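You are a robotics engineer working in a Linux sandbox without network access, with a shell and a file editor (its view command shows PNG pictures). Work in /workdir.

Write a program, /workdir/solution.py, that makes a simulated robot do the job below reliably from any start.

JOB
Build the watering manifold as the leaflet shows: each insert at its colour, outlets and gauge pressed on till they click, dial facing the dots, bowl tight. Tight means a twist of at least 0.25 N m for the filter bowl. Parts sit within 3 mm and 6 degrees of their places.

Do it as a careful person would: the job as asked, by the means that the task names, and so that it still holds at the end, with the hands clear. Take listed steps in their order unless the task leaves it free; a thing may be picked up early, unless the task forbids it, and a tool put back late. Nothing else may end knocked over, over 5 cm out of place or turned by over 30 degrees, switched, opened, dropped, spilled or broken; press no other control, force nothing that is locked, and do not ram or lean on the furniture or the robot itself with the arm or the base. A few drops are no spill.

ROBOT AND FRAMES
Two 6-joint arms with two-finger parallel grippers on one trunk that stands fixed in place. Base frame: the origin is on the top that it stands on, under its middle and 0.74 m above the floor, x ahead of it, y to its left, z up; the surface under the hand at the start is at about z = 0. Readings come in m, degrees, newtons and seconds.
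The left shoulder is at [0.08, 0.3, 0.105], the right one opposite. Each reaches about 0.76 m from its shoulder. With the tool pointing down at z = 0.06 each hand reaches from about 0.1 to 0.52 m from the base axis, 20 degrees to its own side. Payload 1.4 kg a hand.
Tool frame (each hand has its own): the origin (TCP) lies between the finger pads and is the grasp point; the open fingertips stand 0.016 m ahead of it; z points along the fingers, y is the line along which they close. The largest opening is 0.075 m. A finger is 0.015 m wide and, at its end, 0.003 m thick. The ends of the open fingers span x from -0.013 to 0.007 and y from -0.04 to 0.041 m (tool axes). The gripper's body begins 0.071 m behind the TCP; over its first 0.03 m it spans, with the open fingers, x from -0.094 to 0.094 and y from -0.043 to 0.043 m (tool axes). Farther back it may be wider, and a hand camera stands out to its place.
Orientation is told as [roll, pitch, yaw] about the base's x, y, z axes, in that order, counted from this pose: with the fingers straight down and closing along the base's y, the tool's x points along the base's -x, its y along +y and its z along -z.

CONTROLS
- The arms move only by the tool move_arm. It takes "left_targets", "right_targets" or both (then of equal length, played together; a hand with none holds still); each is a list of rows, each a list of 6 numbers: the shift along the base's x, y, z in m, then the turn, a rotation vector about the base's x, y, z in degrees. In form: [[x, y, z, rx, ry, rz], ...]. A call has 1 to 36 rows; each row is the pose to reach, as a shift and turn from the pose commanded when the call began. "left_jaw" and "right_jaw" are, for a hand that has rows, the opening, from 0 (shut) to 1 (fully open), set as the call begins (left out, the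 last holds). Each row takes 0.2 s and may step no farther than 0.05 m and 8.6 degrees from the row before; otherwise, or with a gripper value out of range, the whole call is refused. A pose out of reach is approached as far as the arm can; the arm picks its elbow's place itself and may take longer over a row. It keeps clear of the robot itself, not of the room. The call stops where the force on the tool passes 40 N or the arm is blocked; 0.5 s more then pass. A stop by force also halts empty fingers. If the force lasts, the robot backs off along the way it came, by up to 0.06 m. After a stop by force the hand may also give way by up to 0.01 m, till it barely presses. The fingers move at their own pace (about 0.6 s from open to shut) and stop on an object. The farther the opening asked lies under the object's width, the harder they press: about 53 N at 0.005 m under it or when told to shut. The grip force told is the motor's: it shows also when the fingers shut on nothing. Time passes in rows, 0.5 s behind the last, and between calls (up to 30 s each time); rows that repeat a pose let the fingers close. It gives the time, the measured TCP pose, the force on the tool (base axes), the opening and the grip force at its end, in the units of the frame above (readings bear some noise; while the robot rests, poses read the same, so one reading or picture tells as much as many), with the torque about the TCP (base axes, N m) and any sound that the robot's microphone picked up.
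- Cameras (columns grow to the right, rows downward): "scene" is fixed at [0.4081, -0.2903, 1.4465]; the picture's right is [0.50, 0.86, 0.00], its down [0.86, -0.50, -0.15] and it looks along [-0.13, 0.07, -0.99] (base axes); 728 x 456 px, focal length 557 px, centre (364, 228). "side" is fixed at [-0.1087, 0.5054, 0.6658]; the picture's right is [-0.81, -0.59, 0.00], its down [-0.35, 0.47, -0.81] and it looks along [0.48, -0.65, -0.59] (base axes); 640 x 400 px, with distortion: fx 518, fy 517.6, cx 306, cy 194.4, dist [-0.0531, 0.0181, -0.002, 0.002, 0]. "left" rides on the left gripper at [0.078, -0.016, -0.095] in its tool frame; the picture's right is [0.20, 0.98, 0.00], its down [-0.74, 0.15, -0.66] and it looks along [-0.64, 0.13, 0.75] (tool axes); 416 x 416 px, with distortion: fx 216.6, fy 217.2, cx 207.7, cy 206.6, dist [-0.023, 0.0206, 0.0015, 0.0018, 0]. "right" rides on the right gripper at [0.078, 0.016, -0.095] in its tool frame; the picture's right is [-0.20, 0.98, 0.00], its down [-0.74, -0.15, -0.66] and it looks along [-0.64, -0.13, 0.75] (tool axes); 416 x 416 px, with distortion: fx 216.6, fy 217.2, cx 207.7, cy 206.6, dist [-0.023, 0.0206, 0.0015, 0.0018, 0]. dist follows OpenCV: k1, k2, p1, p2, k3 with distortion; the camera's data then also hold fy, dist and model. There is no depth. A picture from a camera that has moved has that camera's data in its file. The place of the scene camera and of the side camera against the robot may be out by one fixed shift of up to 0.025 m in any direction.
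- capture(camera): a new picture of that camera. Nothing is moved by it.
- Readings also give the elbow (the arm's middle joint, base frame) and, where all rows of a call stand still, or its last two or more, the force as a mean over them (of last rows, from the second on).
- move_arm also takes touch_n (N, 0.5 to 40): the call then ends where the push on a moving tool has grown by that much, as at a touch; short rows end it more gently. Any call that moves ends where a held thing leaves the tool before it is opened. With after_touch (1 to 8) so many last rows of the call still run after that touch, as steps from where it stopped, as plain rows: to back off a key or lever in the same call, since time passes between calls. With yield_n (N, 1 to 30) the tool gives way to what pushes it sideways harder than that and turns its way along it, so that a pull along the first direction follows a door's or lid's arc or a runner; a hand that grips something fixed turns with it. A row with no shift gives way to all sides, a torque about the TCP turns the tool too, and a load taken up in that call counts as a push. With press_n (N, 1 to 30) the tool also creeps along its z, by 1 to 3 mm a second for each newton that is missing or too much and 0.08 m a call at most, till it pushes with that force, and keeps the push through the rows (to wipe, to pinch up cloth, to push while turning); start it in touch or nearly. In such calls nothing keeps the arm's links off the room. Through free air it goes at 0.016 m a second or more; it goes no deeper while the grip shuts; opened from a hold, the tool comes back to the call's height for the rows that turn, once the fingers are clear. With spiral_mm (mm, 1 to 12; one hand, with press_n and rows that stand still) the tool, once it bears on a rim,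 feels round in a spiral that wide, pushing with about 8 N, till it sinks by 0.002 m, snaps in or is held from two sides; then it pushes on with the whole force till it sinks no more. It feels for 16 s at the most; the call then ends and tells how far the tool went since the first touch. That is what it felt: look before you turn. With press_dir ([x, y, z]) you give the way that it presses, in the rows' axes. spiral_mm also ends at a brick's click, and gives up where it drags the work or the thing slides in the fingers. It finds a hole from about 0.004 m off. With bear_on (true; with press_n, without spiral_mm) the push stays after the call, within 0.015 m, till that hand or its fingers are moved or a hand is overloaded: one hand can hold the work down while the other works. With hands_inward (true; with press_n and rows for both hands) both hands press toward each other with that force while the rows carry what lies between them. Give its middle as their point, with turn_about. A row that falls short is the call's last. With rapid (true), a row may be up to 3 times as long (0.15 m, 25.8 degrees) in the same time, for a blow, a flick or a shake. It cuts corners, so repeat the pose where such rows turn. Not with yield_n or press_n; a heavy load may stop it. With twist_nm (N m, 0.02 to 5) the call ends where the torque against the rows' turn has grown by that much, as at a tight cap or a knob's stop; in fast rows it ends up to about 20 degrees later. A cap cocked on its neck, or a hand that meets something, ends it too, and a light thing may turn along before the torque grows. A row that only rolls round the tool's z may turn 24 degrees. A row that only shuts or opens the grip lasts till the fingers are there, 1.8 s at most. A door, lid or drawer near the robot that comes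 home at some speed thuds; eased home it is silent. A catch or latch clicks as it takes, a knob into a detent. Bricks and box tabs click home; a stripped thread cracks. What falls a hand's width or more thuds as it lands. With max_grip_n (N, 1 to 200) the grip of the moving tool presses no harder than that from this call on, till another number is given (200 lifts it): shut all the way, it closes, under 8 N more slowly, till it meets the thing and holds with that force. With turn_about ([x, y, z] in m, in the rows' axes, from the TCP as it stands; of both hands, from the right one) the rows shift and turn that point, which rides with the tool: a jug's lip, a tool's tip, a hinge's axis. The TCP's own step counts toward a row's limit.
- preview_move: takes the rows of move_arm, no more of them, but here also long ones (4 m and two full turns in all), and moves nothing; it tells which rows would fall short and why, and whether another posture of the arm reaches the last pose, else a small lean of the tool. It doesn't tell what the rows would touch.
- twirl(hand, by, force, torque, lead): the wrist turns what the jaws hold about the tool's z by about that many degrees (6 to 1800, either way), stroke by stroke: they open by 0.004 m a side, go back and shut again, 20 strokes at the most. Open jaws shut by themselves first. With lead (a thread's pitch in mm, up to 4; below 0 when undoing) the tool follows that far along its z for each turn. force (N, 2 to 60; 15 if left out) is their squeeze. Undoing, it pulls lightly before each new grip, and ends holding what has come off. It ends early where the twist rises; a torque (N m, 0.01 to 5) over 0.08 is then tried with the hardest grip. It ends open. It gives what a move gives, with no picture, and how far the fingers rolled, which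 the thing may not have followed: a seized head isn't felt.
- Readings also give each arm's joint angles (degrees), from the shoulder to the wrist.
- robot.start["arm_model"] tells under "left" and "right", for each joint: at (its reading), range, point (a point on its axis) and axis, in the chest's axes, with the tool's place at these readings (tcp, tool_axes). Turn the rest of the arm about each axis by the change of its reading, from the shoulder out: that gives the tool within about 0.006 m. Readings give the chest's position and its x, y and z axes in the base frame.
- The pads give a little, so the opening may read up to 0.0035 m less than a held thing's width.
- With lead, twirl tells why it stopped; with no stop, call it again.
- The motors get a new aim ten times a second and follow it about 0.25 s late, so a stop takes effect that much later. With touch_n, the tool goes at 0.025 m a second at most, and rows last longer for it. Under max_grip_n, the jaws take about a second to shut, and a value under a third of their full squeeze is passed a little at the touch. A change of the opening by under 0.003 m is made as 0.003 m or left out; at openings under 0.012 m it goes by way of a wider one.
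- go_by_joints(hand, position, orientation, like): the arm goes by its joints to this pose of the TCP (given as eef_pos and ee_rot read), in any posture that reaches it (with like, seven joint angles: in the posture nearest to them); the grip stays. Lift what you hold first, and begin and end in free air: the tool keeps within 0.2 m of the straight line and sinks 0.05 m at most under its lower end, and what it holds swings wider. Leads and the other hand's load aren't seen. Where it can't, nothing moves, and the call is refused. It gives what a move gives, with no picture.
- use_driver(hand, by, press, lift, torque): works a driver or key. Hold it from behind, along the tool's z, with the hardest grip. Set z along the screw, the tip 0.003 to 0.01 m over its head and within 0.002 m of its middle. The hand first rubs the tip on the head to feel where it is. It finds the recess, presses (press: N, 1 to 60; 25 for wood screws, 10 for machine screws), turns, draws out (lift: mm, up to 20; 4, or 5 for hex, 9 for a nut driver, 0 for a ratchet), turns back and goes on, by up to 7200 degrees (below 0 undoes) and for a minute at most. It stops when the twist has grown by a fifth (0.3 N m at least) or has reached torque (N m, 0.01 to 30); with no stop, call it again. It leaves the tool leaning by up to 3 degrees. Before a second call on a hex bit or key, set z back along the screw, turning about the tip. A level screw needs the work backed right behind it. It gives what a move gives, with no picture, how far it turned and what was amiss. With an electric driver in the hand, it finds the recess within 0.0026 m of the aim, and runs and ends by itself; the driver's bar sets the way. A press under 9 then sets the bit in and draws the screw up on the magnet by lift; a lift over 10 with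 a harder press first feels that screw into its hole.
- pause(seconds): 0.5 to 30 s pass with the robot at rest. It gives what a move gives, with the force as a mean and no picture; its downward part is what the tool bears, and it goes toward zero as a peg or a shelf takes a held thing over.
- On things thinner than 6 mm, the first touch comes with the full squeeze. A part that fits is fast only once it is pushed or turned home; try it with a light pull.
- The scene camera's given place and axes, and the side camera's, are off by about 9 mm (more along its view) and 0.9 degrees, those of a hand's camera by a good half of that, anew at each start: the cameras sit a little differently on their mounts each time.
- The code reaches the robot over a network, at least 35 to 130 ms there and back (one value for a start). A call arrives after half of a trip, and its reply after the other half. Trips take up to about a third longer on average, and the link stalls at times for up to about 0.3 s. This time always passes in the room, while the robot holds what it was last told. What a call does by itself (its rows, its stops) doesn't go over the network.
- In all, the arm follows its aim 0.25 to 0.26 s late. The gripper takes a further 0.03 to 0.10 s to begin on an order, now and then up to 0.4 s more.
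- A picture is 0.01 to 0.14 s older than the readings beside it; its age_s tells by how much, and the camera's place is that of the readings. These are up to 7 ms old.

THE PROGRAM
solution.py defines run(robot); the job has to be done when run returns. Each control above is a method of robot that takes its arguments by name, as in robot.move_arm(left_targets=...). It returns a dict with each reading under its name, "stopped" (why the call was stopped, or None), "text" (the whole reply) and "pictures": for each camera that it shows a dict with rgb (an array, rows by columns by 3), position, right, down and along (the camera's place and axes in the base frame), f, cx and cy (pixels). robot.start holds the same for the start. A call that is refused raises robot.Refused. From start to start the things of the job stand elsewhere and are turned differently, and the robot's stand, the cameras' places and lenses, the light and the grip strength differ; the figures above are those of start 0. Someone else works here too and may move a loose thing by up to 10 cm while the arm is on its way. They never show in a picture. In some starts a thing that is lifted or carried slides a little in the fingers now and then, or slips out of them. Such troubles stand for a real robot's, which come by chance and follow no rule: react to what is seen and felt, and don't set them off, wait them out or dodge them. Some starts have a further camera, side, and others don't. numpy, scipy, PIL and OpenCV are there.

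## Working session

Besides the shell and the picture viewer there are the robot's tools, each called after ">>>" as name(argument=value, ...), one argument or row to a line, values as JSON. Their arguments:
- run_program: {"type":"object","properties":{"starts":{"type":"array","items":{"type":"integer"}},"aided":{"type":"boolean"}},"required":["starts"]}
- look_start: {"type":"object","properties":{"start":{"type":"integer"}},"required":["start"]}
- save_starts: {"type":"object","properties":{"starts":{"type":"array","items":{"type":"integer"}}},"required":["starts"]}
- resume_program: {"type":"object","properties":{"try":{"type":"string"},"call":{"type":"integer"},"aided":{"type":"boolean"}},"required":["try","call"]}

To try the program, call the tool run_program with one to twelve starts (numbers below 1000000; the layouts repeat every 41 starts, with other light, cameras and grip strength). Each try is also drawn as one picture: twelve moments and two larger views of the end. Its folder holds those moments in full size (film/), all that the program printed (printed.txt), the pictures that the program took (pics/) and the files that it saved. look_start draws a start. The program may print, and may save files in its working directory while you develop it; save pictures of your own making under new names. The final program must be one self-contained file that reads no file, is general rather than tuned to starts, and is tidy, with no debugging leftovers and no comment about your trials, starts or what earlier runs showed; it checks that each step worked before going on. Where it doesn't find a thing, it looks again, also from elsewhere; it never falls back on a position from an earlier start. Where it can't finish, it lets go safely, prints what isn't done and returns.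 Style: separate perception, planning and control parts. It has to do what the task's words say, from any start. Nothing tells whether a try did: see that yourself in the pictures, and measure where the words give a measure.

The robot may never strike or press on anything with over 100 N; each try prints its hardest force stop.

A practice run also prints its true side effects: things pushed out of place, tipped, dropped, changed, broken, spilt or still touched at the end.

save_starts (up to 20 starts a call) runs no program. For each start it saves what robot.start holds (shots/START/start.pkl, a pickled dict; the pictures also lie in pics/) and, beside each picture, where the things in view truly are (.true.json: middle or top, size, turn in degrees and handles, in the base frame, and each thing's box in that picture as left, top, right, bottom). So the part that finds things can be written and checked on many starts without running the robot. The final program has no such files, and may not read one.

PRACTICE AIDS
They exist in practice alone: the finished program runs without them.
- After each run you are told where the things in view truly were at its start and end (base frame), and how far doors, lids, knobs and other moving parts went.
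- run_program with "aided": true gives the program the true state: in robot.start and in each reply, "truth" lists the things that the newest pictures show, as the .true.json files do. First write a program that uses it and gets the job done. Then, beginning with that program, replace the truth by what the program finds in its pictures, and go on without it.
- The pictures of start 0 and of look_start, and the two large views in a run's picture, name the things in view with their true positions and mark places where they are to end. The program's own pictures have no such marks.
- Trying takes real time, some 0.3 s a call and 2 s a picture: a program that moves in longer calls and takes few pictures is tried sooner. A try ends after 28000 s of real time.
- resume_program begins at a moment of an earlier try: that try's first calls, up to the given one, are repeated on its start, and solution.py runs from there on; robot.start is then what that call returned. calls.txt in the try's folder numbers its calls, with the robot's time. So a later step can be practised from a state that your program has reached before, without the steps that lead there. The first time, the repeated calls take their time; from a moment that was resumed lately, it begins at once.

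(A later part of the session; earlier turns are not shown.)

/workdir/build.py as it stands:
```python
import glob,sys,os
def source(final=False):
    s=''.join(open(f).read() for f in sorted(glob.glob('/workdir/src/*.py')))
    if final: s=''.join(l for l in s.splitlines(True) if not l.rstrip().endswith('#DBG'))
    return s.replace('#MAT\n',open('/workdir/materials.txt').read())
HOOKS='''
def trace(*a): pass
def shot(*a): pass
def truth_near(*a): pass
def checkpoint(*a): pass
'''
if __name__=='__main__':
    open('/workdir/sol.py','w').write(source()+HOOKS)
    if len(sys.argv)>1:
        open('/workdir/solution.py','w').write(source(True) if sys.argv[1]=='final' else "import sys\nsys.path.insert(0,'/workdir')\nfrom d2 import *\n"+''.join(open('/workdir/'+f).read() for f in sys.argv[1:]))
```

```bash
cd /workdir && cat src/f_job.py | tail -n +381; cat xa.py; cat x0.py
```

```text
        """Brings the part over its seat by eye and lowers it in. Gives the board as the hand sees it."""
        load, arm, board = self.load, self.load.arm, self.world.board

        def tool_at(height):
            tool = over_seat(seat, board, load.grasp.hold, arm.calibration.mount, spin, height)
            return shift(*RETRY_OFFSETS[load.entries % len(RETRY_OFFSETS)] * np.cross(tool[:3, 1], -UP)) @ tool

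        for rise, tries in ((8, 0), (3, 4), (3, 4)):
            board = self.sight_seat(self.check_load(), seat, board)
            goal = tool_at(seat.clear + rise)
            if length(gap(arm.tool, goal)[:3]) > 3:
                arm.line(goal)
            arm.settle(goal, 0.7, load.grasp.hold[:3, 3], tries)
        trace("aligned", gap(goal, arm.tool, load.grasp.hold[:3, 3]))  #DBG
        load.entries, seat.fast = load.entries + 1, False
        arm.follow([arm.joints_for(tool_at(height)) for height in (seat.clear + 1, seat.clear - 1.5)])
        if seat.kind == "ring":
            arm.settle(tool_at(seat.clear - 2), 0.6, load.grasp.hold[:3, 3], 4)
        else:
            self.feel_in(seat, board, tool_at)
        trace("lowered", self.off_seat(seat, board), arm.force)  #DBG
        return board

    def feel_in(self, seat, board, tool_at):
        """Lowers the part into its seat. Where it is held up early, it circles under a light push to find the way."""
        arm, height = self.load.arm, seat.clear - 1
        for radius in (*FEELING_RADII, None):
            arm.descend([tool_at(z) for z in np.arange(height - 2, seat.home - 6, -2.0)])
            height = seat.home + self.off_seat(seat, board)[2]
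            if height < max(seat.caught, seat.entered + 5) or radius is None:
                break
            trace("feel", radius, self.off_seat(seat, board), arm.force)  #DBG
            arm.follow([arm.joints_for(shift(*step) @ tool_at(height - 5)) for step in circle(radius, count=10)])
            height = max(seat.home + self.off_seat(seat, board)[2], seat.home)

    def turn_in(self, seat, spin):
        """Turns a gauge that stands in its port to the spin. Gives the board as the hand sees it, or None."""
        load, arm, board = self.load, self.load.arm, self.world.board
        hand = hand_points(arm.side, load.grasp.width, load.grasp.width)
        for _ in range(2):
            board = self.sight_seat(self.check_load(seated=True), seat, board)
            angle = wrap(spin - heading((inverse(board) @ load.part.pose)[:, 0]))
            trace("turn in", angle, self.off_seat(seat, board), arm.force)  #DBG
            if abs(angle) > 0.7:
                tools = plan_turn(arm, self.room(arm), hand, load.part.pose[:3, 3], angle)
                if tools is None:
                    return None if abs(angle) > 2 else board
                arm.follow(arm.joints_for(np.array(tools)))
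        return board

    def off_seat(self, seat, board):
        """How far the foot of the part in the hand is from home, along the board's axes."""
        return place(inverse(seat.pose(board)), self.load.part.pose[:3, 3])

    def press_home(self, seat, board):
        """Pushes harder step by step, till the part is home, has plainly missed, or the wrist can't bear more.

        True if it has clicked; an insert needs a firm push, or one with a grasp that was taken for that.
        """
        arm, foot, force = self.load.arm, self.load.grasp.hold[:3, 3], 0
        roll = arm.read[5] if seat.kind == "gauge" else None
        with contextlib.suppress(Setback):
            for force in np.minimum(PUSHES, MOST_BEND / np.abs(arm.bending(foot)).max()):
                if seat.kind in CLICKING and arm.clicks:
                    break
                arm.push(force, foot, roll)
                height = seat.home + self.off_seat(seat, board)[2]
                trace("push", force, self.off_seat(seat, board), lean(self.load.part.pose), arm.force)  #DBG
                if force > 15 and height > min(seat.clear - force / 7, seat.entered + 5):
                    break
                if force > FIRM_PUSH and height < seat.home + 1 and seat.kind not in CLICKING:
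                    break
        with contextlib.suppress(Setback):
            arm.push(0, foot)
        return arm.clicks > 0 if seat.kind in CLICKING else force > FIRM_PUSH or self.load.entries == 0

    def pull_off(self, seat):
        """Pulls the part in the hand straight up, harder step by step, till it comes off its seat."""
        arm, foot, start = self.load.arm, self.load.grasp.hold[:3, 3], self.load.part.middle
        for force in PUSHES:
            if self.load.part.middle[2] < start[2] + 15:
                arm.push(-force, foot)
        seat.fast = False

    def screw_down(self, seat, board):
        """Turns the bowl on, stroke by stroke. True once it is tight."""
        arm, height = self.load.arm, seat.entered
        spin = heading((inverse(board) @ arm.tool @ BOWL_HOLD)[:, 0])

        def tool_at(angle, sunk=0.0):
            return seat.pose(board, height - sunk) @ turn(2, angle) @ inverse(BOWL_HOLD)

        def turn_to(angle, gripping=True):
            angles = np.linspace(spin, angle, int(abs(angle - spin) / 7) + 2)[1:]
            sunk = (1 + THREAD_PITCH * (first - angles) / 360) * gripping
            arm.follow([arm.joints_for(tool_at(*step)) for step in zip(angles, sunk)])
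            trace("  turn", angle, arm.twist, arm.opening, arm.reply[arm.side + "_grasp_force"], arm.force)  #DBG
            return angle

        hand = hand_points(arm.side, self.load.grasp.width, BOWL_OPENING)
        first, last = stroke_ends(arm, self.room(arm), hand, tool_at, spin)
        self.load.grasp.opening, turned = BOWL_OPENING, 0.0
        arm.grip(BOWL_OPENING)
        arm.line(tool_at(spin))
        while first - last > 40 and turned < 360 * (THREAD_TURNS + 2):
            arm.grip(BOWL_OPENING)
            spin = turn_to(first, gripping=False)
            arm.settle(tool_at(first), 0.8)
            arm.grip(0, RUNNING_GRIP)
            while spin > last + 20 and (spin == first or arm.twist < SNUG_TWIST):
                spin = turn_to(max(spin - 40, last + 18))
            for force in TIGHTENING_GRIPS if arm.twist >= SNUG_TWIST else ():
                arm.grip(0, force)
                for _ in range(6):
                    spin = turn_to(spin - 1.5)
                    if arm.twist > TIGHT_TWIST:
                        arm.relax()
                        return True
            turned += first - spin
        return False

    def check_entered(self, seat, board):
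        """Makes sure that the part in the hand is far enough in its seat to stay there. Gives the board."""
        board = self.sight_seat(self.check_load(seated=True), seat, board)
        trace("fastened", self.off_seat(seat, board))  #DBG
        aside = length((self.load.part.middle - seat.pose(board)[:3, 3])[:2])
        if aside > 7 or seat.home + self.off_seat(seat, board)[2] > min(seat.caught, seat.clear - 6):
            raise Setback("it doesn't go in")
        return board

    def fasten(self, seat, board):
        """Makes the part in the hand fast in its seat, lets go of it and looks at it."""
        arm = self.load.arm
        if seat.kind in (*COLOURS, *CLICKING):
            seat.fast |= self.press_home(seat, board)
        else:
            arm.relax()
        if seat.kind != "ring" and not arm.clicks:
            board = self.check_entered(seat, board)
        if seat.kind == "bowl":
            seat.fast = self.screw_down(seat, board)
        self.verify(arm, seat, self.release())

    def leave_in(self, seat, board):
        """Lets go of a part that stands loosely in its seat, in order to take it again in another way."""
        self.load.arm.relax()
        pose = inverse(self.check_entered(seat, board)) @ self.load.part.pose
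        part = self.begun = self.release()
        part.pose, part.sunk = seat.pose(self.world.board, seat.entered - 2) @ turn(2, heading(pose[:, 0])), True

    def end_in(self, seat, board, transfer):
        (self.fasten if transfer.is_last else self.leave_in)(seat, board)

    def tamp(self, seat):
        """Presses a ring that has cocked on the neck down with the fingertips."""
        ring, self.begun = self.begun, None
        arm = self.nearest_arm(ring.middle)
        tools = plan_tamp(arm, self.room(arm, ring), seat, self.world.board, ring)
        if tools is None:
            raise Setback("the hand can't get at it")
        arm.grip(TAMP_OPENING)
        self.travel(arm, arm.joints_for(tools[0]))
        aside = self.sight_seat(arm.look().without(ring.points), seat, self.world.board) @ inverse(self.world.board)
        _, start, end = aside @ np.array(tools)
        arm.line(start)
        arm.settle(start, 0.8, (0, 0, FINGER_TIP), 4)
        for tool in np.linspace(start, shift(z=-4) @ end, 4)[1:]:
            arm.line(tool, 3)
        trace("tamped", gap(end, arm.tool), arm.force)  #DBG
        self.lift(arm)
        self.verify(arm, seat, ring)

    def rake(self, part):
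        """Draws a part nearer that lies too far off to be gripped."""
        for arm in sorted(self.arms, key=lambda arm: length(part.middle - ARM_BASE[arm.side])):
            is_far = length(part.middle - ARM_BASE[arm.side]) > 540
            tools = plan_rake(arm, self.room(arm, part), part) if is_far else None
            if tools is not None:
                self.calibrate(arm)
                arm.grip(0, 10)
                self.travel(arm, arm.joints_for(tools[0]))
                arm.settle(tools[0], 2, (0, 0, FINGER_TIP), 3)
                trace("rake", arm.side, part.middle, tools[1][:3, 3], gap(tools[0], arm.tool))  #DBG
                arm.line(tools[1], 5)
                arm.line(tools[2], 3)
                return self.lift(arm)
        raise Setback("the hand can't get at it")

    def lay_aside(self):
        """Puts the part in the hand on the bench in any way that it can. It may topple there."""
        transfer = plan_put_down(self.load.part, self.arms, self.world, (self.load.arm, self.load.grasp))
        if transfer is None:
            raise Setback("there is no place for it")
        self.set_down(self.carry(transfer))
        self.begun = None

    def deliver(self, seat):
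        """Takes the part in the hand to its seat, or to where it can be taken again in a better way."""
        load = self.load
        self.lift(load.arm)
        self.check_load()
        held, regrasp = (load.arm, load.grasp), load.entries >= len(RETRY_OFFSETS)
        transfer = plan_part(load.part, seat, self.arms, self.world, held, regrasp)
        if transfer is None:
            return self.lay_aside()
        trace("deliver", transfer.cost, transfer.chain)  #DBG
        pose = self.carry(transfer)
        if transfer.station.seat is None:
            self.set_down(pose)
        else:
            self.end_in(seat, self.enter(seat, transfer.spin(self.world.board)), transfer)

    def fetch(self, seat):
        """Picks up a part for the seat. One that stands in the seat already is made fast instead."""
        known = self.begun is not None and self.begun.kind == seat.kind
        part = self.begun if known else self.inspect(*self.choose(seat))
        if seat.has_cocked(self.world.board, part):
            self.begun = part
            return self.tamp(seat)
        transfer, self.begun = plan_part(part, seat, self.arms, self.world), None
        if transfer is None:
            return self.rake(part)
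        trace("fetch", part.middle, lean(part.pose), transfer.cost, transfer.chain, transfer.grasp.hold[:3, 3], transfer.grasp.opening)  #DBG
        self.pick(part, transfer)
        if seat.kind == "gauge" and seat.fast:
            self.pull_off(seat)     # once it has clicked, it doesn't turn
        elif seat.holds(self.world.board, part.pose) and transfer.station.seat is seat:
            board = self.turn_in(seat, transfer.spin(self.world.board)) if seat.kind == "gauge" else self.world.board
            if board is not None:
                self.end_in(seat, board, transfer)

    def advance(self, seat):
        """Takes one step toward filling the seat. True once it is filled."""
        if self.load is not None:
            self.deliver(seat)
        elif self.astray is not None or not self.world.loose(seat.kind):
            self.search(seat)
        else:
            self.fetch(seat)
        part = self.begun
        is_fast = seat.fast or seat.kind in LOOSE_FITS
        if part is None or part.kind != seat.kind or not is_fast or not seat.is_filled(self.world.board, part.pose):
            return False
        part.pose, part.mounted, self.begun = seat.pose(self.world.board), True, None
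        return True

    def recover(self):
        """Gets the hands clear after a setback, and finds out whether the part is still held."""
        for arm in self.arms:
            if length(arm.joints - arm.waiting) > 5:
                with contextlib.suppress(Setback):
                    arm.follow([raised(arm, arm.joints, self.hand(arm), min(arm.tool[2, 3] + 15, 150))])
        if self.load is not None and self.load.arm.opening < 2:
            self.load, self.astray = None, self.load.part.middle

    def put_away(self):
        """Puts down a part that is still in a hand."""
        for _ in range(3):
            if self.load is not None:
                try:
                    self.lay_aside()
                except MISHAPS:
                    self.recover()

    # ----- The whole job. -----

    def fill(self, seat):
        """True once the seat is filled."""
        trace("=====", seat.name)  #DBG
        setbacks = []
        for _ in range(30):
            try:
                if self.advance(seat):
                    return True
            except MISHAPS as setback:
                print(f"{seat.name}: {setback}")
                trace("SETBACK", setback, "" if isinstance(setback, Setback) else __import__("traceback").format_exc())  #DBG
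                self.recover()
                setbacks.append(str(setback))
                if len(setbacks) > 3 and len(set(setbacks[-4:])) == 1 and self.load is None or len(setbacks) > 10:
                    break
        self.put_away()
        return False

    def prepare(self):
        """Finds the board, calibrates the right arm on it and surveys the bench. True if that has worked."""
        for _ in range(3):
            try:
                self.survey()
                self.park(self.arms[1])
                self.calibrate(self.arms[0])
                self.survey_twice()
                return True
            except MISHAPS as setback:
                print(f"getting ready: {setback}")
                trace("SETBACK", setback, __import__("traceback").format_exc())  #DBG
        return False

    def build(self, steps):
        """Fills the seats step by step, and strikes each off. Within a step, one that fails gets another turn."""
        for seats in steps:
            for seat in seats * 2:
                if seat in seats and self.load is None and self.fill(seat):
                    seats.remove(seat)
                    checkpoint(self, seat)  #DBG
            if seats:
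                return

    def withdraw(self):
        self.put_away()
        for arm in self.arms:
            with contextlib.suppress(Setback):
                self.park(arm)


def run(robot):
    job, steps = Job(robot), leaflet_steps()
    if job.prepare():
        job.build(steps)
    if job.world is not None:
        job.withdraw()
    left = [seat.name for seats in steps for seat in seats]
    print("Not done: " + ", ".join(left) if left else "The manifold is built.")
def main(robot):
    prep=Job.prepare
    def p(job): ok=prep(job);save(job,"prep");print([(t.kind,t.middle.round().tolist()) for t in job.world.things]);return ok
    Job.prepare=p
    sol.run(robot)
import sys,pickle,os,time,sol,copy
np.set_printoptions(precision=1,suppress=True,linewidth=190)
class Spy:
    def __init__(s,r): s.r=r;s.start=r.start;s.Refused=r.Refused;s.log=[];s.n=0;s.t=0;s.truth=r.start.get('truth')
    def __getattr__(s,name):
        f=getattr(s.r,name)
        def g(**kw):
            out=f(**kw);s.n+=1;s.t=out.get('t',s.t)
            s.log.append((name,kw,{k:v for k,v in out.items() if k not in('pictures',)}))
            if out.get('truth'): s.truth=out['truth']
            ex={k:v for k,v in out.items() if not k.startswith(('stopped in','left_','right_','chest','right joints','left joints')) and k not in('text','truth','pictures','t','taken','stops so far') and v is not None}
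            if ex: print('    #',s.n,name,ex)
            return out
        return g
PIC=[0];SPY=[None]
def tidy(a):
    if isinstance(a,(tuple,list)): return '('+' '.join(map(tidy,a))+')'
    return '%.3g'%a if isinstance(a,float) else str(a)
def trace(*a): print('%d/%.0fs'%(SPY[0].n,SPY[0].t),*map(tidy,a))
def shot(v,things,tag):
    PIC[0]+=1;name='p%03d_%s'%(PIC[0],tag)
    cv2.imwrite(name+'.jpg',overlay(v,[(t.shape,t.pose) for t in things if v.in_front(t.points).all()],1.5 if v.size[0]<500 else 1.3))
    pickle.dump((v.picture,v.pose,things,SPY[0].truth,SPY[0].n),open(name+'.pkl','wb'))
def truth_near(pose):
    return [(t['name'].split()[-1],np.array(t['centre'])*1000,t['tilt'],t['yaw']) for t in SPY[0].truth or [] if length(np.array(t['centre'][:2])*1000-pose[:2,3]-(12,-1))<30]
sol.truth_near=truth_near;sol.trace=trace;sol.shot=shot
def save(job,tag):
    state=dict(world=copy.copy(job.world),arms=[{k:v for k,v in a.__dict__.items() if k not in('robot','reply')} for a in job.arms],n=SPY[0].n,load=job.load and (job.arms.index(job.load.arm),job.load.kind,job.load.grasp,job.load.anchor))
    pickle.dump(state,open('state_%s.pkl'%tag,'wb'));print('saved',tag,SPY[0].n)
sol.checkpoint=lambda job,seat:save(job,seat.name.replace(' at the','').replace(' ','_'))
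def restore(robot,path):
    S=pickle.load(open('/workdir/runs/'+path,'rb'));job=Job.__new__(Job);job.begun=job.astray=job.misled=job.missed=None;job.robot=robot;job.world=S['world'];job.arms=[]
    for d in S['arms']: a=Arm.__new__(Arm);a.clicks=0;a.trim=np.zeros(6);a.adrift=False;a.__dict__.update(d);a.robot=robot;a.reply={};job.arms.append(a)
    job.load=S['load'] and Load(job.arms[S['load'][0]],*S['load'][1:]);SPY[0].n=S['n'];return job
def run(robot):
    sys.stdout=open('out.txt','w',1);robot=SPY[0]=Spy(robot)
    try: main(robot)
    except Exception:
        import traceback;print(traceback.format_exc())
    print('END',robot.n,robot.t,time.process_time());pickle.dump(robot.log,open('calls.pkl','wb'))
```

```bash
cd /workdir && python3 build.py x0.py xa.py && cat solution.py | head -20; cat src/e_control.py
```

```text
import sys
sys.path.insert(0,'/workdir')
from d2 import *
import sys,pickle,os,time,sol,copy
np.set_printoptions(precision=1,suppress=True,linewidth=190)
class Spy:
    def __init__(s,r): s.r=r;s.start=r.start;s.Refused=r.Refused;s.log=[];s.n=0;s.t=0;s.truth=r.start.get('truth')
    def __getattr__(s,name):
        f=getattr(s.r,name)
        def g(**kw):
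            out=f(**kw);s.n+=1;s.t=out.get('t',s.t)
            s.log.append((name,kw,{k:v for k,v in out.items() if k not in('pictures',)}))
            if out.get('truth'): s.truth=out['truth']
            ex={k:v for k,v in out.items() if not k.startswith(('stopped in','left_','right_','chest','right joints','left joints')) and k not in('text','truth','pictures','t','taken','stops so far') and v is not None}
            if ex: print('    #',s.n,name,ex)
            return out
        return g
PIC=[0];SPY=[None]
def tidy(a):
    if isinstance(a,(tuple,list)): return '('+' '.join(map(tidy,a))+')'


# ======================================================================================
# Control
# ======================================================================================

PLAY = np.array([0.4, 0.5, 0.5, 0.25, 0.3, 0.3])    # how far each joint trails its command
STIFFNESS = np.array([80.0, 80, 80, 10, 10, 10])    # of each joint, N m per radian
BACKLASH = 0.16                                     # of the swing joint, unseen by its reading
STALL = 3.0                                         # how far the tool stays behind once it is held up
ROW_SHIFT, ROW_TURN, CALL_ROWS = 42.0, 7.5, 36


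def told_tool(reply, side):
    pose = shift(*np.array(reply[f"{side}_eef_pos"]) * 1000)
    pose[:3, :3] = Rotation.from_euler("xyz", reply[f"{side}_ee_rot"], degrees=True).as_matrix()
    return pose @ DOWN


class Setback(Exception):
    """A step went wrong, but may be tried again."""


class NoWay(Setback):
    """No arm can be brought to where it is needed."""


class Arm:
    """One arm with its hand and camera. Poses are true ones, by way of the calibration."""

    def __init__(self, robot, side):
        self.robot, self.side = robot, side
        self.read, self.slack = None, 0.0
        self.note(robot.start)
        self.aim = self.read        # the joint angles that are commanded
        self.adrift = False         # whether the aim is known only roughly
        self.trim = np.zeros(6)     # how much more than their play the joints have lately needed to be led by
        picture = robot.start["pictures"][side]
        self.calibration = Calibration(side, inverse(told_tool(robot.start, side)) @ told_camera(picture))
        mount = find_camera_mount([picture], self.calibration.mount, self.opening)
        if mount is not None:
            self.calibration.set_mount(mount)
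        self.waiting = self.joints
        self.clicks = 0
        self.reluctance = 0.0       # added to the cost of each transfer that this arm makes

    def note(self, reply):
        read = solve_joints(self.side, told_tool(reply, self.side))
        if np.isnan(read).any():
            swing, shoulder, _, elbow, wrist, bend, roll = reply[f"{self.side}_joint angles"]
            sign = 1 if self.side == "right" else -1
            read = np.array([sign * swing, shoulder, elbow, wrist, sign * (bend - 90), sign * roll])
        if self.read is not None:
            self.slack = np.clip(self.slack - (read[0] - self.read[0]), -BACKLASH, BACKLASH)
        self.read = read
        self.reply = reply  #DBG
        self.opening = reply[f"{self.side}_opening"] * 1000
        self.twist = reply[f"{self.side}_ft_torque"][2]
        self.force = np.array(reply[f"{self.side}_contact_force"])  #DBG
        return reply

    @property
    def joints(self):
        return self.read + (self.slack, 0, 0, 0, 0, 0)

    @property
    def tool(self):
        return self.calibration.tool(self.joints)

    def joints_for(self, tool):
        return self.calibration.readings_for(tool)

    def effects(self, point):
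        """For each joint: how a degree of it shifts a point of the tool and turns the tool."""
        tool = self.tool
        return np.array([gap(tool, self.calibration.tool(self.joints + 0.1 * step), point) * 10 for step in np.eye(6)])

    def send(self, rows, jaw=None, **options):
        """Plays rows of shifts (mm) and turns, counted from the commanded pose."""
        arguments = {f"{self.side}_targets": (np.array(rows, float) * (0.001, 0.001, 0.001, 1, 1, 1)).tolist()}
        if jaw is not None:
            arguments[f"{self.side}_jaw"] = float(np.clip(jaw / FULL_OPENING, 0, 1))
        lead = self.aim - self.read
        try:
            reply = self.note(self.robot.move_arm(**arguments, **options))
        except self.robot.Refused as refusal:
            raise Setback(f"a move was refused: {refusal}") from refusal
        self.clicks += any(sound in str(reply.get("heard")) for sound in ("snap", "click"))
        if reply["stopped"]:
            self.aim, self.adrift = self.read, True
            raise Setback(f"the {self.side} arm was {reply['stopped']}")
        if any("out of reach" in key for key in reply):
            self.aim, self.adrift = self.read + lead, True
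            raise Setback(f"the {self.side} arm fell short")

    def play(self, aims, **options):
        """Commands the joints through the aims."""
        aims = np.clip(aims, JOINT_LOW - 1, JOINT_HIGH + 1)
        poses = [forward(self.side, aim) for aim in self.paced([self.aim, *aims])]
        while len(poses) > 1:
            self.send([gap(poses[0], pose) for pose in poses[1:CALL_ROWS + 1]], **options)
            poses = poses[CALL_ROWS:]
        self.aim = aims[-1]

    def follow(self, path, **options):
        """Runs the joints through the path, leading each by its play."""
        trend = np.tanh(np.diff([self.joints, *path], axis=0) / 0.15)
        self.play(path + PLAY * trend + self.trim, **options)
        if stretch(path[-1]) > 0.7:
            self.come_to_rest()
        self.trim = np.clip(self.trim + np.clip(0.3 * np.abs(trend[-1]) * (path[-1] - self.joints), -0.2, 0.2), -1, 1)

    def paced(self, aims):
        """The aims, with as many in between as the limits of a row ask for, and more where the arm would sway."""
        paced = [aims[0]]
        for start, end in zip(aims, aims[1:]):
            for count in itertools.count(1):
                steps = np.linspace(start, end, count + 1)
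                poses = [forward(self.side, step) for step in steps]
                gaps = np.array([gap(a, b) for a, b in zip(poses, poses[1:])])
                if length(gaps[:, :3]).max() < ROW_SHIFT and length(gaps[:, 3:]).max() < ROW_TURN:
                    break
            for a, b in zip(steps, steps[1:]):
                paced += list(np.linspace(a, b, int(np.abs(b - a)[1:3].max() * stretch(b) / 1.5) + 2)[1:])
        return paced

    def line(self, goal, step=15.0, **options):
        """Moves the tool straight to the goal."""
        start = self.tool
        way = gap(start, goal)
        count = int(max(length(way[:3]) / step, length(way[3:]) / 6)) + 1
        path = [self.joints_for(nudged(start, way * k / count)) for k in range(1, count + 1)]
        if joint_margin(np.array(path)).min() < -2:
            raise Setback(f"the {self.side} arm doesn't reach that far")
        self.follow(path, **options)

    def settle(self, goal, within=0.7, point=(0, 0, 0), tries=6):
        """Corrects the pose until a point of the tool is within so many mm of its goal."""
        weights = np.array([1, 1, 0.4, 0.7, 0.7, 0.4])
        for _ in range(tries):
            tool = self.tool
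            miss = gap(tool, goal, point) * weights
            if length(miss) < within:
                break
            effect = self.effects(point) * weights
            self.follow([self.joints + np.linalg.solve(effect @ effect.T + 0.2 * np.eye(6), effect @ miss)])

    def grip(self, opening, force=200):
        self.send([np.zeros(6)], opening, max_grip_n=force)

    def bending(self, point):
        """How far each joint gives for each newton that a point of the tool bears straight down."""
        return -self.effects(point)[:, 2] / 1000 / RAD / STIFFNESS / RAD

    def push(self, force, point, roll=None):
        """Bears straight down on a point of the tool, leading each joint by what it gives.

        The last joint is steered back to the roll if one is given, so that the part isn't turned.
        """
        bent = force * self.bending(point)
        aim = self.read + bent + PLAY * np.tanh(bent * RAD * STIFFNESS / 0.1)
        if roll is not None:
            aim[5] += 1.5 * (roll - self.read[5])
        self.play(np.linspace(self.aim, aim, 4)[1:])
        self.trim = np.zeros(6)

    def descend(self, tools):
        """Lowers the tool through the poses, two at a time, till it stays behind them since it bears on something."""
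        for k in range(0, len(tools), 2):
            self.follow([self.joints_for(tool) for tool in tools[k:k + 2]])
            if self.tool[2, 3] - tools[k:k + 2][-1][2, 3] > STALL:
                break

    def relax(self):
        """Stops bearing on what the hand touches."""
        self.play([self.read])
        self.trim = np.zeros(6)

    def come_to_rest(self):
        for _ in range(8):
            before = self.tool
            self.note(self.robot.pause(seconds=0.5))
            if length(gap(before, self.tool)) < 0.5:
                break

    @property
    def is_off_aim(self):
        return self.adrift or length(gap(forward(self.side, self.aim), forward(self.side, self.read))[3:]) > 2

    def find_aim(self):
        """Finds the aim again if it was lost, as at a stop: in free air the arm comes to rest where it is commanded."""
        if self.is_off_aim:
            self.come_to_rest()
        if self.is_off_aim:
            self.aim, self.adrift = self.read, False
        self.trim = np.zeros(6)

    def look(self):
        self.come_to_rest()
        picture = self.robot.capture(camera=self.side)["pictures"][self.side]
        view = View(picture, self.tool @ self.calibration.mount)
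        view.picture = picture  #DBG
        hide_gripper(view, self.tool, self.opening)
        return view
```

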